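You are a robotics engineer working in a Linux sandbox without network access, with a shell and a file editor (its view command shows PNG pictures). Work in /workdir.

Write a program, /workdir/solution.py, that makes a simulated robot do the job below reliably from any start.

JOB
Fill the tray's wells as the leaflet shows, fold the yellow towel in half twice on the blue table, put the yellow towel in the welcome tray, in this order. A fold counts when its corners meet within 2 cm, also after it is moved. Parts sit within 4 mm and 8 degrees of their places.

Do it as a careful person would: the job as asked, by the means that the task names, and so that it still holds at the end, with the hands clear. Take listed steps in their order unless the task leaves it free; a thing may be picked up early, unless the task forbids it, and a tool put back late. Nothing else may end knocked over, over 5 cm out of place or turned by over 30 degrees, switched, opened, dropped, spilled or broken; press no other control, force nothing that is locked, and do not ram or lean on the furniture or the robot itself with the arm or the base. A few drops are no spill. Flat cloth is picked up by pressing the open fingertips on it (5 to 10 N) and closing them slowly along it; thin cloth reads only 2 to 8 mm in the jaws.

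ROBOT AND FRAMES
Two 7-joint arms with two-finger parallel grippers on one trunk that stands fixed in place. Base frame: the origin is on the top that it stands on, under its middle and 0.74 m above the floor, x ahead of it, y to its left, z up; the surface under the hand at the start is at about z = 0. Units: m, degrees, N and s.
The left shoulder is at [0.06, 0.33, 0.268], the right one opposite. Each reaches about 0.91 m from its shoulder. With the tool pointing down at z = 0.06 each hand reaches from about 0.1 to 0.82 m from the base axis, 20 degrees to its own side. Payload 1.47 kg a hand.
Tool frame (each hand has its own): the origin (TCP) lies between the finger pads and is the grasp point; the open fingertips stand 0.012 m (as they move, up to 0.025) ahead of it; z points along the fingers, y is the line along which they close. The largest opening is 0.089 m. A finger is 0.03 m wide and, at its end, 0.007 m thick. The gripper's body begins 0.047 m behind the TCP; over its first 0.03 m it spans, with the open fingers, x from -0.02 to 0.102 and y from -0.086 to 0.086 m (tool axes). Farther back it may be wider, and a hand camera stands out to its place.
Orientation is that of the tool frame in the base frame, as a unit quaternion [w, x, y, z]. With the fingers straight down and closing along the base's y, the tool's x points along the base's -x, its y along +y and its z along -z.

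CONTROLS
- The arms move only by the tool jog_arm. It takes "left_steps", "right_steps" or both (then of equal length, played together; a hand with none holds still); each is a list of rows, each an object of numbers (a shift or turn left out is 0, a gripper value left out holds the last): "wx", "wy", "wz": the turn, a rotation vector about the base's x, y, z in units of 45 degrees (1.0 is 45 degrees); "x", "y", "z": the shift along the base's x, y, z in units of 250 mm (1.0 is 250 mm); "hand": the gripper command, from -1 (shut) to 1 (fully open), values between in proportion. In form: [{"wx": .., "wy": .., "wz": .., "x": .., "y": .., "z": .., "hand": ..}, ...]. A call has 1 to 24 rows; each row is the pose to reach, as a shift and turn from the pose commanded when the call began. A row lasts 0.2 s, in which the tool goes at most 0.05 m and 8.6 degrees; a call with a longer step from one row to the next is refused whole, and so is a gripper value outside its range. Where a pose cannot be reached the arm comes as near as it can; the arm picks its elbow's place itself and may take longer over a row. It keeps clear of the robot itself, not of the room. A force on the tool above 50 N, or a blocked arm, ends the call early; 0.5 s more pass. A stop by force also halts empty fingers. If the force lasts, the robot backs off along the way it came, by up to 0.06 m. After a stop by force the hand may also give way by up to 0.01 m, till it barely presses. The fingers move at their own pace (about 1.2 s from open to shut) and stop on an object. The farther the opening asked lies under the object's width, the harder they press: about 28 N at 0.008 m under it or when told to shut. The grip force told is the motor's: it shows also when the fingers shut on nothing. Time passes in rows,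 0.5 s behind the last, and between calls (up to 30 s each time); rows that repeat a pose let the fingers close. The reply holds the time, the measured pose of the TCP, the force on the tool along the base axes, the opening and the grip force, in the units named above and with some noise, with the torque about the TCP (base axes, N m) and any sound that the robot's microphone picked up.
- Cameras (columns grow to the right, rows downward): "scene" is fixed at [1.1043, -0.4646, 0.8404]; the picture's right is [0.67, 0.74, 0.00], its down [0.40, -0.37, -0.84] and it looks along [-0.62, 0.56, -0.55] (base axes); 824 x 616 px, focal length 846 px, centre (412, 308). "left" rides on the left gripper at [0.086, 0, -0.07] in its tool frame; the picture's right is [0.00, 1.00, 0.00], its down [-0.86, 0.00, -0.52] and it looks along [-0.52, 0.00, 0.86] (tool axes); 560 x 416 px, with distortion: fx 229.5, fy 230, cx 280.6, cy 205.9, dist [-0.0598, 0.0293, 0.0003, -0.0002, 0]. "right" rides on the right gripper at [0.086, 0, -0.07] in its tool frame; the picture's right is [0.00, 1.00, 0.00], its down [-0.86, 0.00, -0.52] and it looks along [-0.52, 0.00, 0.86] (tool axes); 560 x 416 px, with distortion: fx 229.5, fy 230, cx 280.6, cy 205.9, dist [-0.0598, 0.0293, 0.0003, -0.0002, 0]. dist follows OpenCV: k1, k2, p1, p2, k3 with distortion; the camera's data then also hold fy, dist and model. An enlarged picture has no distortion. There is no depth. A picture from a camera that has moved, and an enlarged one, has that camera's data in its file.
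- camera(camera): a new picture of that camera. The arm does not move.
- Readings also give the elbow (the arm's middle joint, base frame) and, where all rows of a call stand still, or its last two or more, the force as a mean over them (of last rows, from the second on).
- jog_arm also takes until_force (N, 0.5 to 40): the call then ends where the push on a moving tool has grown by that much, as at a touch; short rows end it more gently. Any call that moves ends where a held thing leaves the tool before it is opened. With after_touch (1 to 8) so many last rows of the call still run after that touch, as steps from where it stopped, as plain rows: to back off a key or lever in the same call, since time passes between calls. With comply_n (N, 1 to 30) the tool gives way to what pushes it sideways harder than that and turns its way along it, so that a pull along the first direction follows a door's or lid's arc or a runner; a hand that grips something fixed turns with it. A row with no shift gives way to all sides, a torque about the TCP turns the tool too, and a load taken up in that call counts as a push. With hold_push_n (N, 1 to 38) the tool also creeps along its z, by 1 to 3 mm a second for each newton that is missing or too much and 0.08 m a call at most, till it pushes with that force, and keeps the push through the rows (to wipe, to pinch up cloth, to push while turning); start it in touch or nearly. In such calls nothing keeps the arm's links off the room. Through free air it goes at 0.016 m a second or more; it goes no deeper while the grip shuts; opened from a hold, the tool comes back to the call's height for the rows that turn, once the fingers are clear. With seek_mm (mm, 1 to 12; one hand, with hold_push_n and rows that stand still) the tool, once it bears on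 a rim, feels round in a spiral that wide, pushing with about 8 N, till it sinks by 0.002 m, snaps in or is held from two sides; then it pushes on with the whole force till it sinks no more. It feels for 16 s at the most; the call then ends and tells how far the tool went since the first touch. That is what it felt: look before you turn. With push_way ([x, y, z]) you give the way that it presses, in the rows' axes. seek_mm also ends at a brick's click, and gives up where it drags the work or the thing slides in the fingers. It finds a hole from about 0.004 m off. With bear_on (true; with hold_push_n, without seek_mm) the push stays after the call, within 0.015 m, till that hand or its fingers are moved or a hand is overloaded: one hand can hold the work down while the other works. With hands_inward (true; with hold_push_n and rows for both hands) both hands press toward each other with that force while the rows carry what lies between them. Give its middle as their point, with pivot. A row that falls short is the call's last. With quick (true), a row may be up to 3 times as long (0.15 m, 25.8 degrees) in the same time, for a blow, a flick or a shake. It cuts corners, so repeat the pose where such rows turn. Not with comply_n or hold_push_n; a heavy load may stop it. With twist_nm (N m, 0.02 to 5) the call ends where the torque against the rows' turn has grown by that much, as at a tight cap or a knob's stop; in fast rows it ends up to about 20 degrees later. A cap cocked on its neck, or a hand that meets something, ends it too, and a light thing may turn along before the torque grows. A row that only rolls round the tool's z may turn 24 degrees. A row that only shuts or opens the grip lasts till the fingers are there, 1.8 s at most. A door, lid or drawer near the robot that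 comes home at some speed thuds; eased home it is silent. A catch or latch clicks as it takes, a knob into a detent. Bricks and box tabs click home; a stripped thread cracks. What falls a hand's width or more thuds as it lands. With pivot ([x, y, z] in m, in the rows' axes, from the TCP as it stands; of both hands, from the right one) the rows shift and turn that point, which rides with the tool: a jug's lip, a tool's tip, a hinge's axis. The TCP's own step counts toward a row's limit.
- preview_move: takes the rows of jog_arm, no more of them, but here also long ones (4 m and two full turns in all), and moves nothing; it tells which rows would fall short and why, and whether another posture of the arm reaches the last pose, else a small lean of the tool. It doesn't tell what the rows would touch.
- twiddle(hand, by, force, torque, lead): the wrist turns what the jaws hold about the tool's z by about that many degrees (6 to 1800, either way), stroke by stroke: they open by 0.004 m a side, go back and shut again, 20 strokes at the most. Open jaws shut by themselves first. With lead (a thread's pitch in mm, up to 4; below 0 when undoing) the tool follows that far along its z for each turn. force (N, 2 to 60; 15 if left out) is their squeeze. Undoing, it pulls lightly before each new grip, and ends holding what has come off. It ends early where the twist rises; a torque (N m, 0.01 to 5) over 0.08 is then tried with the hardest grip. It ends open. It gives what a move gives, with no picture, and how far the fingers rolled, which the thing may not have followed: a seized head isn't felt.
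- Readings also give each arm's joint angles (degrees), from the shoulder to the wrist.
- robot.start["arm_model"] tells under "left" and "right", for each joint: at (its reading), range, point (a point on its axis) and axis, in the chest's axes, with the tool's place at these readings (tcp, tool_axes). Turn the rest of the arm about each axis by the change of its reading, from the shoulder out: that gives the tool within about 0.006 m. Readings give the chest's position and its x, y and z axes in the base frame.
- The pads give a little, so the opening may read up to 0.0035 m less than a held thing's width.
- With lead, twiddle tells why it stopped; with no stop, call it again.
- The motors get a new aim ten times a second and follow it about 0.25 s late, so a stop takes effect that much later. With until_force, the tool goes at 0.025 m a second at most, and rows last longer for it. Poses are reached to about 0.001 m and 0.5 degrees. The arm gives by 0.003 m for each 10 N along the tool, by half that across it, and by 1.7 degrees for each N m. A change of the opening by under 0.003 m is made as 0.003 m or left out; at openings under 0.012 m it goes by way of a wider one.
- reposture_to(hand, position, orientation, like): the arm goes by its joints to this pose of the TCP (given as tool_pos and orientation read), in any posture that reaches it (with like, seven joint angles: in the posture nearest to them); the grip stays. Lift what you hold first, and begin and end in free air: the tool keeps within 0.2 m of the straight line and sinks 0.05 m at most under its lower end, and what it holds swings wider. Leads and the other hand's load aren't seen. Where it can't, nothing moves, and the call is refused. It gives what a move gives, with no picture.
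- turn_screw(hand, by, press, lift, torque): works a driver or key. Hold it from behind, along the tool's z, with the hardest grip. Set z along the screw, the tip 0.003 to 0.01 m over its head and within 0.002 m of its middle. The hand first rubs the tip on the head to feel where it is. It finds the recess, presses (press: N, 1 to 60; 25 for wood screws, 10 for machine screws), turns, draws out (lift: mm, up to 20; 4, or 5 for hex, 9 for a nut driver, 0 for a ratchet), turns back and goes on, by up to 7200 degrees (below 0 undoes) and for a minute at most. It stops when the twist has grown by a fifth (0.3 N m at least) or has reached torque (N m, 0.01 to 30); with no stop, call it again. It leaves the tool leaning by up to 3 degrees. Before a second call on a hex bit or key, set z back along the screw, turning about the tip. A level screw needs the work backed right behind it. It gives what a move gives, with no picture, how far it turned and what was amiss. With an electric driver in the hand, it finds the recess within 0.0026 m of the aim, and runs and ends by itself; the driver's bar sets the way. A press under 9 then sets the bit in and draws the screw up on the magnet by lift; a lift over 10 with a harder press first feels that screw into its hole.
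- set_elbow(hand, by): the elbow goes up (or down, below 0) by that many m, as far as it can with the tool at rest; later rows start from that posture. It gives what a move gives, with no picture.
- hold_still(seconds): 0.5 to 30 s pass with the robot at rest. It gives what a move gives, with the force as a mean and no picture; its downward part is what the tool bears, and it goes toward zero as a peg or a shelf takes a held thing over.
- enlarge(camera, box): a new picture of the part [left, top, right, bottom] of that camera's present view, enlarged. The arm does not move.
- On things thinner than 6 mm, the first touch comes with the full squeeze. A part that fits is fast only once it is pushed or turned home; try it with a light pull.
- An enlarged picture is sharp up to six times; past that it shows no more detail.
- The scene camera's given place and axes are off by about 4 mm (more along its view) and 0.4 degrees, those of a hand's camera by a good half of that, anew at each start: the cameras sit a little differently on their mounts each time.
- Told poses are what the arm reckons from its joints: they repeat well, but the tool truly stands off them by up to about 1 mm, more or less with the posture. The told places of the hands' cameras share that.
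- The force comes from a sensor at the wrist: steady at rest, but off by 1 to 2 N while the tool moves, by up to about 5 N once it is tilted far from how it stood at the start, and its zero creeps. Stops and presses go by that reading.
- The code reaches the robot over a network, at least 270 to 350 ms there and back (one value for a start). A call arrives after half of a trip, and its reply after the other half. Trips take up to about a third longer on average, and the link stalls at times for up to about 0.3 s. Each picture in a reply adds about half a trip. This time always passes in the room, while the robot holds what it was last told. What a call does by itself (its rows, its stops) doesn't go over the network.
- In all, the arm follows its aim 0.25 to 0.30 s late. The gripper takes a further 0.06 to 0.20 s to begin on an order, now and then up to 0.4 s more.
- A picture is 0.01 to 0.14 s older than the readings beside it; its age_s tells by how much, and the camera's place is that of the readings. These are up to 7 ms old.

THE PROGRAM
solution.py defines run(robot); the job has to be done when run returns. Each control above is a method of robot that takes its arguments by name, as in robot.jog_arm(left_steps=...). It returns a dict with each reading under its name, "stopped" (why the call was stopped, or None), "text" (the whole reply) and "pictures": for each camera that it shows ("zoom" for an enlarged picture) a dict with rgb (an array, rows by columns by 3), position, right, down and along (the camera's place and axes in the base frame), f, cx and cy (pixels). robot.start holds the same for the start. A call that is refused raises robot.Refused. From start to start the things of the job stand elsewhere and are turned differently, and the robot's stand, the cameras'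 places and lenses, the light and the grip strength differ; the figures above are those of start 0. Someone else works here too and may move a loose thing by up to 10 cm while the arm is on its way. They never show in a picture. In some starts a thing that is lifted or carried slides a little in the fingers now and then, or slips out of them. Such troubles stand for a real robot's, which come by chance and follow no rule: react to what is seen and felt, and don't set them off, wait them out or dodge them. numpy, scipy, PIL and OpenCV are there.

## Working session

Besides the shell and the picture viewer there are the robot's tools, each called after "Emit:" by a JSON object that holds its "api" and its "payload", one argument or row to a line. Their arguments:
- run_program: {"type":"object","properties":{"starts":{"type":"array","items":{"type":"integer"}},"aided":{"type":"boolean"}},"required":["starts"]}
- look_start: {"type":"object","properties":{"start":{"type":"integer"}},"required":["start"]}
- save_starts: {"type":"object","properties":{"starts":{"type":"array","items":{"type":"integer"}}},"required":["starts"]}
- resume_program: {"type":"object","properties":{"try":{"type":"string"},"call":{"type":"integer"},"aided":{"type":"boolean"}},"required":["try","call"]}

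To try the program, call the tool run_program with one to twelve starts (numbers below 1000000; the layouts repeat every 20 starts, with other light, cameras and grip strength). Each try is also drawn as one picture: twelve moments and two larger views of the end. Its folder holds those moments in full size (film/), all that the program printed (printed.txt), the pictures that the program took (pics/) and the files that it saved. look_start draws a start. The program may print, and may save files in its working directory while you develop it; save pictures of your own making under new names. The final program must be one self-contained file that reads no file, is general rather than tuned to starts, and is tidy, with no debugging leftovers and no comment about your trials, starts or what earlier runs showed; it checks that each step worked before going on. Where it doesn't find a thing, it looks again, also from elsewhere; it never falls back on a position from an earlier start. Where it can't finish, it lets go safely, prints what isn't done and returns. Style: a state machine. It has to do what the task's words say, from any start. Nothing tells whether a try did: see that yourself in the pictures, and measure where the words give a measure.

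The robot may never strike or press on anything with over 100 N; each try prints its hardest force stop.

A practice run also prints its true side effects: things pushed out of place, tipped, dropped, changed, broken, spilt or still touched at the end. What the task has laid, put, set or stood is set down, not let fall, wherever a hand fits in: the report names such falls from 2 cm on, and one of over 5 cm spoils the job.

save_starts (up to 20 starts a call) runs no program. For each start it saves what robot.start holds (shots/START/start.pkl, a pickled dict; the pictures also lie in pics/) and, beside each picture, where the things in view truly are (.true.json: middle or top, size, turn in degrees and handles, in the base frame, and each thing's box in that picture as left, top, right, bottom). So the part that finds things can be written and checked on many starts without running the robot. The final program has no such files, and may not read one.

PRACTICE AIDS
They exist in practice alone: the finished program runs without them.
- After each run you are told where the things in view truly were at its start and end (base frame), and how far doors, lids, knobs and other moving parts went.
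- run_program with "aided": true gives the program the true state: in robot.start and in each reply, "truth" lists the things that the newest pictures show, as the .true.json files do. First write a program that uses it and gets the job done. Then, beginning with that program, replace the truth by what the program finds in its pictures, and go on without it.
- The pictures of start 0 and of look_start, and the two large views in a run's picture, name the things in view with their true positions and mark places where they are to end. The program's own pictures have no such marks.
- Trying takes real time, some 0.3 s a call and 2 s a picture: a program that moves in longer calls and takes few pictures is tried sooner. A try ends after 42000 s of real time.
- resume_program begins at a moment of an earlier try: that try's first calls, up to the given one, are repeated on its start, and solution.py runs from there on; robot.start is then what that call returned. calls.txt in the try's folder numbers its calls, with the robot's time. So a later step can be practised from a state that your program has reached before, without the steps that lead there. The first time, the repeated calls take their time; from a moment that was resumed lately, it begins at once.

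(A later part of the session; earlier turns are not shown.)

```bash
cd /workdir/dev; cat p1_motion.py
```

```text
import copy
import enum
import itertools
from collections import Counter, namedtuple

import cv2
import numpy as np
from scipy import ndimage
from scipy.optimize import least_squares
from scipy.spatial import ConvexHull
from scipy.spatial.transform import Rotation

# ----------------------------------------------------------------------------
# Geometry
# ----------------------------------------------------------------------------

HANDS = ("left", "right")
OTHER = {"left": "right", "right": "left"}
SIDE = {"left": 1.0, "right": -1.0}
SHOULDER = {"left": np.array([0.06, 0.33]), "right": np.array([0.06, -0.33])}
FULL_OPENING = 0.089
ELBOW_MIN_X = -0.03          # farther back, the elbow would meet the wall
AMPLE = 0.008                # the margin of a posture that is sure to work
UP = np.array([0.0, 0.0, 1.0])

Pose = namedtuple("Pose", "p R")


class Setback(Exception):
    """A step did not work; the state machine looks again and retries."""


class OutOfReach(Setback):
    """An arm cannot make a move."""


def wrap(angle, period=360.0):
    return (angle + period / 2) % period - period / 2


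def heading(v):
    return float(np.degrees(np.arctan2(v[1], v[0])))


def direction(angle):
    return np.array([np.cos(np.radians(angle)), np.sin(np.radians(angle))])


def unit(v):
    return np.asarray(v, float) / max(np.linalg.norm(v), 1e-12)


def at(xy, z):
    return np.array([xy[0], xy[1], z], float)


def turn(vector):
    """Rotation matrix of a rotation vector in degrees."""
    return Rotation.from_rotvec(vector, degrees=True).as_matrix()


def turn_between(R0, R1):
    """Rotation vector (degrees) that takes orientation R0 to R1."""
    return Rotation.from_matrix(R1 @ R0.T).as_rotvec(degrees=True)


def orientation_of(quaternion):
    w, x, y, z = quaternion
    return Rotation.from_quat([x, y, z, w]).as_matrix()


def downward(yaw, pitch=0.0, roll=0.0):
    """Fingers down, the camera side (tool x) toward yaw; pitch swings the tips to that side."""
    c, s = direction(yaw)
    level = np.array([[c, s, 0.0], [s, -c, 0.0], [0.0, 0.0, -1.0]])
    return level @ turn([0.0, pitch, 0.0]) @ turn([roll, 0.0, 0.0])


PARKED = {"left": Pose(np.array([0.43, 0.58, 0.32]), downward(0.0)),
          "right": Pose(np.array([0.33, -0.62, 0.32]), downward(-45.0))}


def compose(a, b):
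    return Pose(a.p + a.R @ b.p, a.R @ b.R)


def inverse(a):
    return Pose(-a.R.T @ a.p, a.R.T)


def placed(pose, points):
    return pose.p + np.asarray(points) @ pose.R.T


def standing(p, yaw):
    return Pose(np.asarray(p, float), turn([0.0, 0.0, yaw]))


def raised(pose, by):
    return Pose(pose.p + by * UP, pose.R)


def azimuth(hand, p):
    return heading(np.asarray(p)[:2] - SHOULDER[hand])


def tip_reach(opening):
    """How far the fingertips stand ahead of the TCP at this opening."""
    sine = -0.151 + opening / 0.11
    return 0.025 - 0.055 * (0.9885 - np.sqrt(1 - sine ** 2))


def rows_between(a, b, step, swing=7.5):
    angle = np.linalg.norm(turn_between(a.R, b.R))
    return max(1, int(np.ceil(max(np.linalg.norm(b.p - a.p) / step, angle / swing))))


def line(a, b, step=0.04, rows=None):
    """Poses along the straight way from a to b, without a."""
    rows = rows or rows_between(a, b, step)
    spin = turn_between(a.R, b.R)
    return [Pose(a.p + (b.p - a.p) * k / rows, turn(spin * k / rows) @ a.R) for k in range(1, rows + 1)]


def polyline(poses, step=0.04):
    return [pose for a, b in zip(poses, poses[1:]) for pose in line(a, b, step)]


def arc(hand, a, b, wide=False):
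    """A way from a to b round the shoulder that never winds the wrist past its stop.

    It keeps back from the table's front, unless it is to go wide round the arm's base.
    """
    def polar(pose):
        lean = Rotation.align_vectors([pose.R[:, 2]], [-UP])[0]
        angle = azimuth(hand, pose.p)
        wrist = wrap(heading(lean.inv().apply(pose.R[:, 0])) - angle)
        radius = np.linalg.norm(pose.p[:2] - SHOULDER[hand])
        return np.array([angle, radius, pose.p[2], wrist, *lean.as_rotvec(degrees=True)])

    first, last = polar(a), polar(b)
    swing = abs(last[0] - first[0])

    def pose_at(u):
        c = first + (last - first) * u
        radius = c[1] + max(0.0, (0.42 if wide else 0.33) - c[1]) * min(1.0, 4 * u, 4 * (1 - u)) * (swing > 25.0 or wide)
        if not wide:
            front = max(0.41, a.p[0] - swing * u / 200.0, b.p[0] - swing * (1 - u) / 200.0)
            radius = min(radius, (front - SHOULDER[hand][0]) / max(direction(c[0])[0], 0.1))
        return Pose(at(SHOULDER[hand] + radius * direction(c[0]), c[2]), turn(c[4:]) @ downward(c[0] + c[3]))

    fine = [pose_at(u) for u in np.linspace(0, 1, 41)]
    effort = [max(np.linalg.norm(n.p - m.p) / 0.045, np.linalg.norm(turn_between(m.R, n.R)) / 7.5, 1e-6)
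              for m, n in zip(fine, fine[1:])]
    total = np.concatenate([[0.0], np.cumsum(effort)])
    marks = np.linspace(0, total[-1], int(np.ceil(total[-1])) + 1)[1:]
    return [pose_at(u) for u in np.interp(marks, total, np.linspace(0, 1, 41))]


def staging(hand, pose):
    """A free pose on the way to or from this one, where the arm can change its posture."""
    angle = azimuth(hand, pose.p)
    free = SIDE[hand] * np.clip(SIDE[hand] * angle, -25.0, 45.0)
    return Pose(at(SHOULDER[hand] + 0.44 * direction(free), max(pose.p[2], 0.26)), turn([0.0, 0.0, free - angle]) @ pose.R)


def way_in(hand, path):
    free = staging(hand, path[0])
    return [free] + arc(hand, free, path[0]) + path[1:]


# ----------------------------------------------------------------------------
# Arms
# ----------------------------------------------------------------------------

# Balls (x, y, z, radius; tool frame) that cover the gripper's body, its camera and the wrist.
HAND_BALLS = np.array([[0.0, 0.0, -0.085, 0.04], [0.0, 0.0, -0.14, 0.047], [0.0, 0.0, -0.2, 0.048],
                       [0.0, 0.0, -0.255, 0.052], [0.078, 0.0, -0.072, 0.026], [-0.038, 0.0, -0.11, 0.028],
                       [0.0, 0.052, -0.062, 0.024], [0.0, -0.052, -0.062, 0.024]])
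FINGER_BALLS = np.array([[0.0, 0.038, -0.013, 0.03], [0.0, -0.038, -0.013, 0.03]])
# The cylinders round the arms' bases that the robot keeps its hands out of.
GUARDS = np.array([[*SHOULDER[hand], 0.078, 0.32] for hand in HANDS])


def pillar_gaps(points, pillars):
    """Distances of points from upright cylinders (x, y, radius, top) that stand on the table."""
    across = np.linalg.norm(points[..., None, :2] - pillars[:, :2], axis=-1) - pillars[:, 2]
    above = points[..., None, 2] - pillars[:, 3]
    return np.where(above > 0, np.hypot(np.maximum(across, 0.0), above), across).min(-1)


def furniture_gaps(points):
    """Distances of points from the table, the wall, the arms' bases, the camera post and the leaflet."""
    x, y, z = np.moveaxis(points, -1, 0)
    feet = np.array([[0.02, 0.0, 0.043, 0.1], [*SHOULDER["left"], 0.052, 0.32], [*SHOULDER["right"], 0.052, 0.32],
                     [*SHOULDER["left"], 0.066, 0.012], [*SHOULDER["right"], 0.066, 0.012]])
    post = np.hypot(x - 0.018 + 0.16 * z, y) - 0.017
    leaflet = np.maximum(0.834 * (x - 0.047) + 0.551 * z, 0.39 - y)
    return np.min([z, x + 0.17, pillar_gaps(points, feet), post, leaflet], 0)


class ArmModel:
    """Foresees an arm's joints along a path, for many postures at once."""

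    def __init__(self, hand, model, chest):
        self.hand = hand
        self.zero = np.array(model["at"])
        self.limits = np.array(model["range"])
        self.points = np.array(model["point"]) + chest
        self.axes = np.array([unit(axis) for axis in model["axis"]])
        self.tcp = np.array(model["tcp"]) + chest
        self.tool = Rotation.from_matrix(np.array(model["tool_axes"]).T).as_matrix()
        self.cross = np.array([np.cross(np.eye(3), axis) for axis in self.axes])
        self.neighbour = None    # the balls that cover the other arm

    def forward(self, q):
        """Joint points, joint axes, TCP and tool orientation for postures q (n by 7)."""
        angles = np.radians(q - self.zero)[:, :, None, None]
        spins = np.eye(3) + np.sin(angles) * self.cross + (1 - np.cos(angles)) * (self.cross @ self.cross)
        R, shift = np.tile(np.eye(3), (len(q), 1, 1)), np.zeros((len(q), 3))
        points, axes = [], []
        for j in range(7):
            points.append(R @ self.points[j] + shift)
            axes.append(R @ self.axes[j])
            R = R @ spins[:, j]
            shift = points[-1] - R @ self.points[j]
        return np.stack(points, 1), np.stack(axes, 1), R @ self.tcp + shift, R @ self.tool

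    def solve(self, q, pose, rounds=2, keep_first=False):
        """Least joint motion from q toward the pose, as the arm itself moves; also the miss."""
        q = q.copy()
        for done in range(rounds + 1):
            points, axes, tcp, R = self.forward(q)
            error = np.hstack([pose.p - tcp, Rotation.from_matrix(pose.R @ R.transpose(0, 2, 1)).as_rotvec()])
            if done == rounds:
                return q, np.linalg.norm(error * [1, 1, 1, 0.1, 0.1, 0.1], axis=1)
            Jt = np.concatenate([np.cross(axes, tcp[:, None] - points), axes], 2)
            if keep_first:
                Jt[:, 0] = 0.0
            gram = Jt.transpose(0, 2, 1) @ Jt + 1e-6 * np.eye(6)
            step = np.degrees(Jt @ np.linalg.solve(gram, error[..., None]))[..., 0]
            q += step / np.maximum(1.0, np.abs(step).max(1, keepdims=True) / 25.0)

    def balls(self, q):
        """Centres and radii of balls that cover the hand, the forearm and the upper arm, and the elbow."""
        points, axes, tcp, R = self.forward(q)
        shoulder, elbow, wrist = points[:, None, 1], points[:, None, 3], points[:, None, 5]
        hand = np.vstack([FINGER_BALLS, HAND_BALLS])
        centres = [tcp[:, None] + hand[:, :3] @ R.transpose(0, 2, 1),
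                   wrist + SIDE[self.hand] * np.arange(0.0, 0.31, 0.06)[:, None] * axes[:, None, 4],
                   elbow + np.linspace(0.0, 0.8, 5)[:, None] * (shoulder - elbow),
                   shoulder + np.array([[-0.07], [0.07]]) * axes[:, None, 1]]
        return np.hstack(centres), np.concatenate([hand[:, 3], [0.058] * 6, [0.08] * 5, [0.05] * 2]), points

    def margin(self, q):
        """Room (m) left to the furniture, the other arm and the joint stops; below 0 there is none."""
        centres, radii, points = self.balls(q)
        elbow, hand, lower = points[:, 3], slice(0, 10), slice(2, 16)
        room = 2 * (furniture_gaps(centres[:, lower]) - radii[lower]).min(1) - 0.012
        others, other_radii = self.neighbour
        apart = (np.linalg.norm(centres[:, :, None] - others, axis=3) - radii[:, None] - other_radii).min((1, 2))
        guard = np.minimum((pillar_gaps(centres[:, hand], GUARDS) - radii[hand]).min(1), apart - 0.025)
        wall = np.minimum(elbow[:, 0] - ELBOW_MIN_X, points[:, 2, 0] - ELBOW_MIN_X + 0.04)
        post = np.hypot(elbow[:, 0] - 0.02 + 0.16 * elbow[:, 2], elbow[:, 1]) - 0.085
        stops = np.minimum(q - self.limits[:, 0], self.limits[:, 1] - q).min(1)
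        stretch = q[:, 3] - 32.0
        height = elbow[:, 2] - np.where(elbow[:, 1] > 0.4, 0.38, 0.28)
        return np.min([room, AMPLE + 0.4 * guard, wall, post, height, (stops - 1.5) * 0.004, stretch * 0.002], 0)

    def postures(self, pose):
        """Elbow-up postures that reach the pose, with the elbow swung to various sides."""
        sign = -SIDE[self.hand]
        toward = azimuth(self.hand, pose.p - 0.25 * pose.R[:, 2])
        swings = np.arange(-105.0, 106.0, 15.0)
        q = np.zeros((len(swings), 7))
        q[:] = [0.0, -15.0, 0.0, 115.0, 0.0, 70.0, -sign * wrap(heading(pose.R[:, 1]) + 90.0 - toward)]
        q[:, 0], q[:, 2] = sign * (toward + swings), -sign * swings * 0.8
        q, miss = self.solve(q, pose, rounds=14, keep_first=True)
        q[:, 6] = wrap(q[:, 6])
        return q[(miss < 0.001) & (self.margin(q) > 0) & (np.abs(q[:, 4]) < 120) & (q[:, 5] > 5)]

    def trace(self, q, path):
        """The postures at the end of a jogged path and the least margin on the way."""
        margin = np.full(len(q), 1.0)
        for pose in path:
            q, miss = self.solve(q, pose)
            margin = np.minimum(margin, np.where(miss < 0.004, self.margin(q), -1.0))
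        return q, margin

    def good_postures(self, path, near, spare=0.0):
        """The postures at path[0] from which the rest can be jogged, the safest first."""
        q = self.postures(path[0])
        if not len(q):
            return q
        margin = np.minimum(self.margin(q), self.trace(q, path[1:])[1])
        merit = np.minimum(margin, 0.04) - 5e-5 * np.abs(q - near).sum(1) - 1e-4 * np.abs(q[:, 4])
        return q[[k for k in np.argsort(-merit) if margin[k] > spare]]

    def halfway(self, q0, q1):
        """The posture half way between two, with the tool brought up to their height."""
        _, _, (a, middle, b), turns = self.forward(np.linspace(q0, q1, 3))
        return self.solve((q0 + q1)[None] / 2, Pose(at(middle, max(middle[2], (a[2] + b[2]) / 2)), turns[1]), rounds=6)[0][0]

    def joint_route(self, q0, q1):
        """Postures to pass on a joint move from q0 to q1 that stays high and off the wall, or None."""
        allowed = min(0.0, self.margin(q0[None])[0]) - 0.004
        ends = self.forward(np.array([q0, q1]))[2]
        floor = max(min(0.19, ends[0, 2] - 0.005), ends[:, 2].min() - 0.06)
        toward = np.mean([azimuth(self.hand, p) for p in ends])
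        stretched = np.array([-SIDE[self.hand] * toward, 5.0, 0.0, 85.0, 0.0, 90.0, (q0[6] + q1[6]) / 2])

        def leg(a, b, splits):
            q = np.linspace(a, b, 17)
            tcp = self.forward(q)[2]
            if (self.margin(q).min() >= allowed and tcp[:, 2].min() >= max(floor, tcp[[0, -1], 2].min() - 0.035)
                    and np.linalg.norm(tcp - np.linspace(tcp[0], tcp[-1], 17), axis=1).max() <= 0.15):
                return [b]
            return via(a, self.halfway(a, b), b, splits - 1) if splits else None

        def via(a, middle, b, splits):
            first = leg(a, middle, splits)
            second = first and leg(middle, b, splits)
            return second and first + second

        return leg(q0, q1, 1) or via(q0, stretched, q1, 1) or via(q0, stretched, q1, 2)


class Body:
    """The robot's controls, in base-frame poses and openings."""

    def __init__(self, robot):
        self.robot = robot
        self.state = robot.start
        chest = np.array(robot.start["chest position"])
        self.arms = {hand: ArmModel(hand, robot.start["arm_model"][hand], chest) for hand in HANDS}
        self.side_by_side = False    # while the hands move together, only the other arm's shoulder is in the way

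    def is_parked(self, hand):
        return np.linalg.norm(self.pose(hand).p - PARKED[hand].p) < 0.02

    def arm(self, hand, alone=False):
        """The hand's arm model, with the other arm where it is now. Of an arm that will move, only the shoulder counts."""
        centres, radii, _ = self.arms[OTHER[hand]].balls(self.joints(OTHER[hand])[None])
        will_move = self.side_by_side or (alone and not self.is_parked(OTHER[hand]))
        some = slice(-2, None) if will_move else slice(None)
        self.arms[hand].neighbour = centres[0, some], radii[some]
        return self.arms[hand]

    def call(self, control, **arguments):
        try:
            reply = getattr(self.robot, control)(**arguments)
        except self.robot.Refused as refusal:
            raise OutOfReach(f"{control} was refused: {refusal}") from None
        if "left_tool_pos" in reply:
            self.state = reply
        return reply

    def pose(self, hand):
        return Pose(np.array(self.state[hand + "_tool_pos"]), orientation_of(self.state[hand + "_orientation"]))

    def joints(self, hand):
        return np.array(self.state[hand + "_joint angles"])

    def opening(self, hand):
        return self.state[hand + "_opening"]

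    def grip_force(self, hand):
        return self.state[hand + "_grasp_force"]

    def force(self, hand):
        return np.array(self.state[hand + "_ft_force"])

    def rows(self, hand, path, opening=None, here=None):
        here, rows = here or self.pose(hand), []
        for pose in path:
            values = np.concatenate([(pose.p - here.p) / 0.25, turn_between(here.R, pose.R) / 45.0])
            rows.append(dict(zip(("x", "y", "z", "wx", "wy", "wz"), values.tolist())))
            if opening is not None:
                rows[-1]["hand"] = self.grip_value(opening)
        return rows

    @staticmethod
    def grip_value(opening):
        return float(np.clip(2 * opening / FULL_OPENING - 1, -1, 1))

    def jog(self, paths, opening=None, step=0.048, **options):
        """Plays the hands' paths together, in rows no longer than `step`. True if an until_force touch ended them."""
        fine = {hand: [self.pose(hand)] for hand in paths}
        for k in range(max(map(len, paths.values()))):
            aims = {hand: path[min(k, len(path) - 1)] for hand, path in paths.items()}
            rows = max(rows_between(fine[hand][-1], pose, step, 8.0) for hand, pose in aims.items())
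            for hand, pose in aims.items():
                fine[hand] += line(fine[hand][-1], pose, rows=rows)
        for first in range(1, max(map(len, fine.values())), 24):
            parts = {hand: path[first:first + 24] for hand, path in fine.items()}
            steps = {hand + "_steps": self.rows(hand, part, opening, fine[hand][first - 1]) for hand, part in parts.items()}
            stopped = self.call("jog_arm", **steps, **options)["stopped"]
            if stopped and "until_force" in options and "as was asked" in stopped:
                return True
            if stopped:
                raise Setback(stopped.split(";")[0])
            for hand, part in parts.items():
                if np.linalg.norm(self.pose(hand).p - part[-1].p) > 0.012:
                    raise OutOfReach(f"the {hand} hand fell short of its aim")
        return False

    def move(self, targets, opening=None, step=0.04, **options):
        """Straight moves of one or both hands that end together."""
        return self.jog({hand: [pose] for hand, pose in targets.items()}, opening, step, **options)

    def shifted(self, hand, shift):
        here = self.pose(hand)
        return Pose(here.p + shift, here.R)

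    def grip(self, hands, opening):
        self.call("jog_arm", **{hand + "_steps": [{"hand": self.grip_value(opening)}] for hand in hands})

    def can_do(self, hand, path, spare=AMPLE):
        """Whether the arm can come in to path[0] and jog the rest in one posture, once the other is out of the way."""
        return len(self.arm(hand, alone=True).good_postures(way_in(hand, path), self.joints(hand), spare)) > 0

    def can_jog(self, hand, path, ask=True):
        """Whether the arm can jog this path from its present posture."""
        arm, q = self.arm(hand), self.joints(hand)[None]
        if arm.trace(q, path)[1][0] < min(0.0, arm.margin(q)[0] - 0.003):
            return False
        if not ask or self.side_by_side:
            return True
        some = [path[k] for k in np.unique(np.linspace(0, len(path) - 1, 24).round().astype(int))]
        reply = self.call("preview_move", **{hand + "_steps": self.rows(hand, some)})
        return "fall short" not in reply["text"]

    def route(self, hand, plan):
        """A path to plan[0] that leaves the arm fit for the rest of the plan; it may change its posture first."""
        for wide in (False, True):
            path = arc(hand, self.pose(hand), plan[0], wide)
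            if self.can_jog(hand, path + plan):
                return path
        way, tried = way_in(hand, plan), []
        for goal in self.arm(hand).good_postures(way, self.joints(hand)):
            if len(tried) < 4 and all(np.abs(goal - other).max() > 25.0 for other in tried):
                tried.append(goal)
                if self.reposture(hand, goal) and self.can_jog(hand, way):
                    return way[:len(way) - len(plan) + 1]
        raise OutOfReach(f"the {hand} arm has no safe way there")

    def travel(self, plans, opening=None):
        """Takes each hand through free air to plan[0], in a posture fit for the rest of its plan."""
        self.jog({hand: self.route(hand, plan) for hand, plan in plans.items()}, opening)

    def come_clear(self, hand):
        """Jogs toward a free place, as far as the present posture allows."""
        here = self.pose(hand)
        free = staging(hand, here)
        if np.linalg.norm(here.p - free.p) < 0.1 and here.p[2] > 0.2:
            return
        above = Pose(at(here.p, free.p[2]), here.R)
        ways = [arc(hand, here, free), line(here, above) + arc(hand, above, free)]
        parts = [way[:n] for way in ways for n in range(1, len(way) + 1) if self.can_jog(hand, way[:n], ask=False)]
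        if parts:
            self.jog({hand: max(parts, key=lambda part: 3 * part[-1].p[2] - np.linalg.norm(part[-1].p - free.p))})

    def reposture(self, hand, goal):
        """Goes by the joints to this posture, from a free place. True if it got there."""
        self.come_clear(hand)
        arm = self.arm(hand)
        route, splits = arm.joint_route(self.joints(hand), goal), 3
        if route is None:
            return False
        while route:
            _, _, (p,), (R,) = arm.forward(route[0][None])
            x, y, z, w = Rotation.from_matrix(R).as_quat().tolist()
            try:
                reply = self.call("reposture_to", hand=hand, position=p.tolist(), orientation=[w, x, y, z], like=route[0].tolist())
            except OutOfReach:
                if not splits:
                    return False
                route, splits = [(self.joints(hand) + route[0]) / 2] + route, splits - 1
                continue
            if reply["stopped"]:
                raise Setback(reply["stopped"].split(";")[0])
            route.pop(0)
        return True
```

```bash
cd /workdir/dev; cat p6_parts.py
```

```text
from p5_outline import *
#<
# ----------------------------------------------------------------------------
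# What is known of the table
# ----------------------------------------------------------------------------

SURE = 0.42                  # the merit from which a part counts as found


class State(enum.Enum):
    SURVEY = "survey"
    CHOOSE = "choose_part"
    SEARCH = "search_part"
    TAKE = "take_part"
    SEAT = "seat_part"
    SET_DOWN = "set_part_down"
    CHECK_WELLS = "check_wells"
    VIEW_TOWEL = "view_towel"
    SPREAD = "spread_towel"
    DRAW_OUT = "draw_towel_out"
    FIRST_FOLD = "make_first_fold"
    CHECK_STRIP = "check_strip"
    SECOND_FOLD = "make_second_fold"
    CHECK_PACKET = "check_packet"
    STOW = "stow_packet"
    CHECK_STOWED = "check_stowed"
    RECOVER = "recover"
    DONE = "done"


class GiveUp(Exception):
    """The job cannot be finished."""


def lookout(y, x=0.43, z=0.32, yaw=0.0, pitch=-15.0):
    return Pose(np.array([x, y, z]), downward(yaw, pitch))


def spots_around(middle, size, cell):
    return Grid(middle, size, cell).points(0.0).reshape(-1, 3)


def levelled(pose):
    return standing(at(pose.p, 0.0), heading(pose.R[:, 0]))


def apart(a, b):
    return float(np.linalg.norm(a.p[:2] - b.p[:2]))


def aligned(part, pose, old):
    """The pose, turned about the part's own axis to the look-alike that is nearest to an old pose."""
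    turns = pose.R @ turn(np.outer(np.arange(0.0, 360.0, 1.0 if part.is_round else part.step), UP))
    return Pose(pose.p, turns[np.einsum("kij,ij->k", turns, old.R).argmax()])


class Scene:
    """The hands' cameras, and where they last showed the tray, the parts and the heaped towel."""

    def __init__(self, body, start):
        self.body = body
        self.mounts, self.table_colours = {}, {}
        for hand in HANDS:
            view = View(start["pictures"][hand])
            tool = Pose(np.array(start[hand + "_tool_pos"]), orientation_of(start[hand + "_orientation"]))
            shift, support = find_mount(view, tool, start[hand + "_opening"])
            self.mounts[hand] = np.concatenate([shift * (support > 0.6), np.zeros(3)])
            self.table_colours[hand] = view.table_colour
        self.tray = None
        self.places = {}         # the poses of the loose parts
        self.seated = []         # the parts in their wells
        self.heap = np.zeros((0, 4))

    def look(self, hand):
        picture = self.body.call("camera", camera=hand)["pictures"][hand]
        return View(picture, self.mounts[hand], self.table_colours[hand])

    def park(self, hand):
        if not self.body.is_parked(hand):
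            self.body.travel({hand: [PARKED[hand]]})

    def look_from(self, hand, pose):
        """A picture from this pose, with the other arm out of the way; None if the arm cannot get there."""
        try:
            self.park(OTHER[hand])
            self.body.travel({hand: [pose]})
        except OutOfReach:
            return None
        return self.look(hand)

    def empty(self):
        return [part for part in PARTS if part not in self.seated]

    def in_wells(self):
        return [(part, seat(part, self.tray)) for part in self.seated]

    def pillars(self, but, heap=True):
        """Upright cylinders that cover the other parts and the towel."""
        things = [(part, pose) for part, pose in [*self.places.items(), *self.in_wells()] if part is not but]
        clear = np.full(len(self.heap), heap)
        for pose in self.places.values():
            clear &= np.linalg.norm(self.heap[:, :2] - pose.p[:2], axis=1) > 0.04
        return np.vstack([[[*SHOULDER["left"], 0.05, 0.3]], self.heap[clear], *(part.pillars(pose) for part, pose in things)])

    def find_near(self, part, views, pose, reach):
        """The part's pose within this reach of where it was, or None."""
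        spots = spots_around(placed(pose, part.middle), (2 * reach,) * 2, 0.004 if reach < 0.03 else 0.008)
        found, merit = find_part(part, views, spots, fallen=not is_upright(pose))
        return aligned(part, found, pose) if merit > SURE else None

    def find_again(self, part, views):
        pose = self.places[part]
        return self.find_near(part, views, pose, 0.012) or self.find_near(part, views, pose, 0.125)

    def neighbours_moved(self, view, spot, but):
        """Looks anew at the loose parts round a spot. True if one of them is not where it was."""
        moved = False
        for part, pose in list(self.places.items()):
            if part is not but and apart(pose, spot) < 0.19 and is_upright(pose):
                found = self.find_again(part, [view])
                if found and apart(found, pose) > 0.012 and part_merit(part, [view], found) > 1.4 * SURE:
                    self.places[part], moved = found, True
        return moved

    def see_tray(self, view, held=()):
        """Finds the tray in this picture. True if it is there."""
        in_the_way = [*held, *self.in_wells()]
        tray = find_tray(view, self.empty(), in_the_way, self.tray)
        if tray is None and self.tray is not None and self.empty():
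            tray = find_tray(view, self.empty(), in_the_way)
        if tray is not None:
            self.tray = levelled(tray)
        return tray is not None

    def seek_tray(self, held=lambda: ()):
        """Looks for the tray from several places. True if it is found."""
        for pose in (PARKED["left"], lookout(0.45, 0.4), lookout(0.72, 0.38, yaw=30.0), lookout(0.6, 0.3, pitch=0.0),
                     lookout(0.58, 0.5, 0.42)):
            view = self.look_from("left", pose)
            if view and self.see_tray(view, held()):
                return True
        return False

    def views_of_wells(self):
        """Pictures from over the row of wells, taken one by one as they are asked for."""
        row = placed(self.tray, [WELL_ROW, 0.0, 0.0])
        square = heading(self.tray.R[:, 0])
        yaws = sorted((square, square + 180.0), key=lambda yaw: abs(wrap(yaw - azimuth("left", row))))
        for yaw in [yaws[0], yaws[0] + 50.0, yaws[1], yaws[0] - 50.0]:
            view = self.look_from("left", lookout(row[1], row[0], 0.23, yaw, 0.0))
            if view:
                yield view

    def inspect_wells(self, parts):
        """What each of these parts' wells shows, from up to three sides."""
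        shown = dict.fromkeys(parts)
        for view in itertools.islice(self.views_of_wells(), 3):
            for part in parts:
                if shown[part] != "part":
                    shown[part] = well_shows(part, view, self.tray) or shown[part]
            if all(what == "part" for what in shown.values()):
                break
        return shown


# ----------------------------------------------------------------------------
# States: filling the wells
# ----------------------------------------------------------------------------

PART_SPOTS = spots_around((0.24, 0.0), (0.54, 0.92), 0.008)
TABLE_SPOTS = spots_around((0.18, 0.25), (0.66, 1.44), 0.008)
SEARCH_PLACES = [("left", lookout(0.1)), ("right", lookout(-0.15)), ("left", lookout(0.36)), ("left", PARKED["left"]),
                 ("left", lookout(0.72, 0.38, yaw=30.0)), ("right", lookout(-0.36)),
                 ("left", lookout(0.08, 0.28, yaw=-30.0, pitch=-25.0)), ("right", lookout(-0.08, 0.28, yaw=30.0, pitch=-25.0))]


class PartStates:
    """The states that put the parts into their wells."""

    def __init__(self, body, scene):
        self.body, self.scene = body, scene
        self.carry = None        # the planned carry
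        self.holding = False
        self.least_hang = 0.0    # how far the held part's foot was under the TCP when it was taken
        self.wanted = None       # the part to search for
        self.lost_at = {}        # where each part was last seen or held
        self.second_views = {}   # an earlier picture of each fallen part
        self.failed = []         # (hand, tool pose) of holds that did not work
        self.tries = Counter()

    def survey(self):
        body, scene = self.body, self.scene
        body.travel({"left": [PARKED["left"]], "right": [lookout(-0.12)]}, FULL_OPENING)
        over_tray, views = scene.look("left"), [scene.look("right")]
        body.travel({"left": [lookout(0.22)], "right": [PARKED["right"]]})
        views.append(scene.look("left"))
        scene.heap = Outline(views).pillars()
        for part in scene.empty():
            pose, merit = find_part(part, views, PART_SPOTS)
            if merit > SURE:
                scene.places[part] = pose
        if not (scene.see_tray(over_tray) or scene.seek_tray()):
            raise GiveUp("the tray was not found")
        return State.CHOOSE

    def shunned(self, hand, tool):
        return any(hand == other and np.linalg.norm(tool.p - pose.p) < 0.02 and np.linalg.norm(turn_between(tool.R, pose.R)) < 25
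                   for other, pose in self.failed)

    def plan(self, part, aside=False):
        scene = self.scene
        for heap, spare in ((True, AMPLE), (True, 0.0), (False, 0.0)):
            carry = plan_carry(self.body, part, scene.places[part], scene.tray, scene.pillars(part, heap), self.shunned, spare, aside)
            if carry:
                return carry
        return None

    def choose_part(self):
        """Plans the next carry: the leaflet's next part, or a neighbour that is in its way."""
        scene = self.scene
        if not scene.empty():
            return State.CHECK_WELLS
        part = scene.empty()[0]
        self.tries[part] += 1
        if self.tries[part] > 16:
            raise GiveUp(f"the {part.name} could not be put into its well")
        unseen = [other for other in scene.empty() if other not in scene.places and not self.tries[other, "search"]]
        if part not in scene.places or unseen:
            self.wanted = unseen[0] if unseen else part
            return State.SEARCH
        self.carry = self.plan(part)
        for other in sorted(scene.places, key=lambda other: apart(scene.places[other], scene.places[part]))[1:3]:
            if self.carry is None and apart(scene.places[other], scene.places[part]) < 0.14:
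                self.carry = self.plan(other, aside=True)
        if self.carry is None:
            self.failed = self.failed[len(self.failed) // 2 + 1:]
            return self.lose(part)
        return State.TAKE

    def lose(self, part):
        """Forgets where the part is."""
        if part in self.scene.places:
            self.lost_at[part] = self.scene.places.pop(part)
        self.second_views.pop(part, None)
        return State.CHOOSE

    def search_part(self):
        """Looks for a part, standing or fallen, from more and more places."""
        part, scene = self.wanted, self.scene
        self.tries[part, "search"] += 1
        near = self.lost_at.get(part, lookout(0.0))
        if apart(near, seat(part, scene.tray)) < 0.06 and scene.inspect_wells([part])[part] == "part":
            scene.seated.append(part)
            return State.CHOOSE
        places = sorted(SEARCH_PLACES, key=lambda place: apart(place[1], near))
        if part in self.lost_at:
            hand = "left" if near.p[1] > 0.0 else "right"
            places.insert(0, (hand, Pose(at(near.p, 0.28), downward(azimuth(hand, near.p), -5.0))))
        doubtful = []
        for hand, pose in places:
            view = scene.look_from(hand, pose)
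            if view is None:
                continue
            found, merit = find_part(part, [view], TABLE_SPOTS[np.linalg.norm(TABLE_SPOTS - at(pose.p, 0.0), axis=1) < 0.5], True)
            if merit > 1.4 * SURE and self.confirm(part, found, view):
                return State.CHOOSE
            if 0.5 * SURE < merit <= 1.4 * SURE:
                doubtful.append((merit, found, view))
        for _, found, view in sorted(doubtful, key=lambda entry: -entry[0])[:3]:
            if self.confirm(part, found, view):
                return State.CHOOSE
        if self.tries[part, "search"] > 1 and part is scene.empty()[0]:
            raise GiveUp(f"the {part.name} was not found")
        return State.CHOOSE

    def confirm(self, part, pose, first_view):
        """Takes a closer look at what may be the part. True if it is."""
        scene, middle = self.scene, placed(pose, part.middle)
        hand = "left" if middle[1] > 0.0 else "right"
        outward = azimuth(hand, middle)
        for yaw, ahead in ((outward + 40.0, 0.04), (outward - 40.0, 0.04), (outward, 0.13)):
            view = scene.look_from(hand, Pose(at(middle[:2] + ahead * direction(yaw), 0.2), downward(yaw, -10.0)))
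            if view:
                found, merit = find_part(part, [first_view, view], spots_around(middle, (0.1, 0.1), 0.006), True)
                if merit > SURE:
                    scene.places[part], self.second_views[part] = found, view
                return merit > SURE
        return False

    def come_over_part(self, tool):
        """Goes over the part, if possible in a posture that lasts for the whole carry."""
        carry = self.carry
        if carry.direct:
            try:
                return self.body.travel({carry.hand: carry_path(carry.hand, tool, compose(carry.goal, carry.hold))},
                                        open_for(carry.width))
            except OutOfReach:
                pass
        return self.body.travel({carry.hand: pick_path(tool)}, open_for(carry.width))

    def take_part(self):
        body, scene = self.body, self.scene
        part, hand, hold, width = self.carry[:4]
        planned = scene.places[part]
        scene.park(OTHER[hand])
        self.failed.append((hand, compose(planned, hold)))
        self.come_over_part(compose(planned, hold))
        view = scene.look(hand)
        pose = scene.find_again(part, [view] if is_upright(planned) else [view, self.second_views.get(part, view)])
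        if pose is None:
            self.failed.pop()
            return self.lose(part)
        scene.places[part] = pose
        tool = compose(pose, hold)
        crowded = scene.neighbours_moved(view, pose, part) and hand_room(tool, open_for(width), scene.pillars(part)) < 0.002
        if crowded or apart(pose, planned) > 0.015 or np.linalg.norm(turn_between(pose.R, planned.R)) > 20:
            self.failed.pop()
            return State.CHOOSE

        tool = raised(tool, max(0.0, 0.002 - tip_height(tool)))
        body.move({hand: raised(tool, CLEAR_HEIGHT - 0.015 - tip_height(tool))})
        if body.move({hand: tool}, until_force=6) and body.pose(hand).p[2] > tool.p[2] + 0.005:
            raise Setback(f"the fingers met something over the {part.name}")
        body.grip([hand], width - 0.006)
        if not -0.0047 < body.opening(hand) - width < 0.004:
            raise Setback(f"the jaws did not close on the {part.name}")
        self.holding = True
        self.failed.pop()
        self.carry = self.carry._replace(hold=compose(inverse(pose), body.pose(hand)))
        self.least_hang = self.carry.hold.p[2]
        self.lose(part)
        body.jog({hand: line(tool, raised(tool, 0.03), 0.0075) + line(raised(tool, 0.03), over(tool, 0.0), 0.025)})
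        self.check_grip()
        return State.SEAT if self.carry.into_well else State.SET_DOWN

    def still_holds(self):
        return self.holding and self.body.opening(self.carry.hand) > self.carry.width - 0.0052

    def check_grip(self):
        if not self.still_holds():
            raise Setback(f"the {self.carry.part.name} is no longer in the jaws")

    def held_pose(self):
        return compose(self.body.pose(self.carry.hand), inverse(self.carry.hold))

    def see_hold(self, felt=False):
        """A new picture from the carrying hand; it tells how the part now sits in the jaws."""
        part, hand = self.carry[:2]
        self.check_grip()
        view, tool = self.scene.look(hand), self.body.pose(hand)
        pose = part_in_hand(part, view, tool, self.carry.hold, felt)
        if pose is not None:
            self.carry = self.carry._replace(hold=compose(inverse(pose), tool))
        return view

    def highest_foot(self):
        """How high the held part's foot can be at most, since it can only have slid down."""
        return self.body.pose(self.carry.hand).p[2] - self.least_hang

    def lower_part(self, goal, above):
        """Lowers the held part from this height over a pose till it touches."""
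        hand, tool = self.carry.hand, compose(goal, self.carry.hold)
        try:
            self.body.move({hand: raised(tool, above)}, step=0.02)
            self.body.move({hand: raised(tool, -0.012)}, until_force=3)
        except OutOfReach:
            self.failed.append((hand, tool))
            raise
        self.check_grip()

    def let_go(self, spare):
        body, hand = self.body, self.carry.hand
        body.grip([hand], min(self.carry.width + spare, FULL_OPENING))
        self.holding = False
        tool = body.pose(hand)
        body.move({hand: over(tool, tip_height(tool))}, step=0.025)

    def other_well_goal(self):
        """A pose in the well for the part as it is held now, or None."""
        part, hand, hold, width = self.carry[:4]
        goals = well_goals(part, self.scene.tray, hold, width, self.scene.pillars(part))
        return next((goal for goal in goals if not self.shunned(hand, compose(goal, hold))
                     and self.body.can_do(hand, set_path(compose(goal, hold)))), None)

    def come_over_well(self):
        """Takes the held part over its well, wherever the tray now is. False if that cannot be done."""
        body, scene = self.body, self.scene
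        part, hand = self.carry[:2]
        planned_for, goal = scene.tray, self.carry.goal
        for _ in range(5):
            if goal is None or apart(scene.tray, planned_for) > 0.015:
                planned_for, goal = scene.tray, self.other_well_goal()
                if goal is None:
                    return False
            try:
                body.travel({hand: set_path(compose(goal, self.carry.hold))})
            except OutOfReach:
                self.failed.append((hand, compose(goal, self.carry.hold)))
                goal = None
                continue
            view = self.see_hold()
            if not (scene.see_tray(view, [(part, self.held_pose())]) or scene.seek_tray(lambda: [(part, self.held_pose())])):
                return False
            if apart(scene.tray, planned_for) <= 0.015 and apart(self.held_pose(), goal) < 0.04:
                self.carry = self.carry._replace(goal=compose(scene.tray, compose(inverse(planned_for), goal)))
                return True
        return False

    def aim_at_well(self, spin, felt):
        """Where the held part has to go, from one picture of both it and its well; None if the well is not seen there."""
        scene, part = self.scene, self.carry.part
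        view = self.see_hold(felt)
        in_the_way = [(part, self.held_pose()), *scene.in_wells()]
        tray, support = tray_by_wells(view, scene.tray, scene.empty()[:2], in_the_way, 0.003)
        if support < 0.45:
            return None
        scene.tray = levelled(tray)
        return compose(tray, spin)

    def seat_part(self):
        body, scene = self.body, self.scene
        part, hand = self.carry[:2]
        depth = WELL_TOP - TRAY_FLOOR
        if not self.come_over_well():
            return State.SET_DOWN
        goal, spin = self.carry.goal, compose(inverse(scene.tray), self.carry.goal)
        if hand_room(compose(goal, self.carry.hold), self.carry.width + 0.012, scene.pillars(part)) < -0.002:
            return State.SET_DOWN
        body.move({hand: raised(compose(goal, self.carry.hold), depth + 0.015)}, step=0.025)
        on_rim = False
        for attempt in range(4):
            aim = self.aim_at_well(spin, felt=on_rim)
            if aim is None and self.tries[part, "well"] < 2:
                self.tries[part, "well"] += 1
                body.move({hand: over(body.pose(hand), self.held_pose().p[2])})
                return State.SEAT
            goal = aim or goal
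            self.lower_part(goal, depth + 0.012)
            foot = self.held_pose().p[2]
            on_rim = -0.005 < self.highest_foot() - WELL_TOP < 0.02
            if on_rim:
                felt = raised(self.held_pose(), WELL_TOP - foot)
                self.carry = self.carry._replace(hold=compose(inverse(felt), body.pose(hand)))
                if attempt > 0:
                    body.call("jog_arm", **{hand + "_steps": [{"z": 0.0}] * 3}, hold_push_n=8, seek_mm=4, push_way=[0, 0, -1])
            elif TRAY_FLOOR + 0.004 < foot < WELL_TOP:
                body.move({hand: body.shifted(hand, (TRAY_FLOOR - foot - 0.004) * UP)}, until_force=7)
            foot = self.held_pose().p[2]
            if self.highest_foot() < WELL_TOP - 0.006 and foot < TRAY_FLOOR + 0.012:
                self.check_grip()
                self.let_go(0.012)
                scene.seated.append(part)
                if well_shows(part, scene.look(hand), scene.tray) != "part":
                    self.verify([part])
                return State.CHOOSE
            body.move({hand: body.shifted(hand, (WELL_TOP + 0.015 - foot) * UP)}, step=0.02)
        body.move({hand: over(body.pose(hand), self.held_pose().p[2])})
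        return State.SET_DOWN

    def verify(self, parts):
        """Parts that were felt to sink into their wells are searched for again if a well shows empty."""
        for part, shown in self.scene.inspect_wells(parts).items():
            if shown == "nothing":
                self.scene.seated.remove(part)
                self.lost_at[part] = seat(part, self.scene.tray)

    def set_part_down(self):
        """Stands the held part on a free place of the table."""
        body, scene = self.body, self.scene
        part, hand = self.carry[:2]
        goal = None if self.carry.into_well else self.carry.goal
        for _ in range(3):
            if goal is None:
                goals = table_goals(self.carry.hold, hand, scene.pillars(part))
                goal = next((goal for goal in goals if body.can_do(hand, set_path(compose(goal, self.carry.hold)))), None)
                if goal is None:
                    raise Setback(f"there is no place to stand the {part.name}")
            body.travel({hand: set_path(compose(goal, self.carry.hold))})
            moved = scene.neighbours_moved(self.see_hold(), goal, part)
            if not moved or pillar_gaps(goal.p, scene.pillars(part)) > 0.06:
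                break
            goal = None
        else:
            raise Setback(f"the place for the {part.name} is not free")
        self.lower_part(goal, 0.025)
        if self.held_pose().p[2] > 0.02:
            raise Setback(f"the {part.name} met something over the table")
        scene.places[part] = levelled(self.held_pose())
        self.let_go(SPARE_OPENING)
        return State.CHOOSE

    def check_wells(self):
        if not self.scene.seek_tray():
            raise GiveUp("the tray was not found again")
        self.verify(PARTS)
        return State.CHOOSE if self.scene.empty() else State.VIEW_TOWEL

    def recover(self):
        """After a setback: a part that is still held is stood on the table; else the hand lets go and rises."""
        body = self.body
        body.call("hold_still", seconds=0.5)
        if self.carry is None:
            return State.CHOOSE if self.scene.tray else State.SURVEY
        part, hand = self.carry[:2]
        if self.still_holds():
            self.tries[part, "stuck"] += 1
            if self.tries[part, "stuck"] <= 3:
                body.move({hand: over(body.pose(hand), min(self.held_pose().p[2], CLEAR_HEIGHT))})
                self.carry = self.carry._replace(into_well=True)
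                return State.SET_DOWN
            body.move({hand: body.shifted(hand, -self.held_pose().p[2] * UP)}, until_force=3)
        if self.holding:
            self.lost_at[part] = self.held_pose()
        if self.holding or tip_height(body.pose(hand)) < CLEAR_HEIGHT - 0.02:
            body.grip([hand], open_for(self.carry.width))
            self.holding = False
            body.move({hand: over(body.pose(hand), min(tip_height(body.pose(hand)), CLEAR_HEIGHT - 0.02))})
            self.lose(part)
        return State.CHOOSE
```

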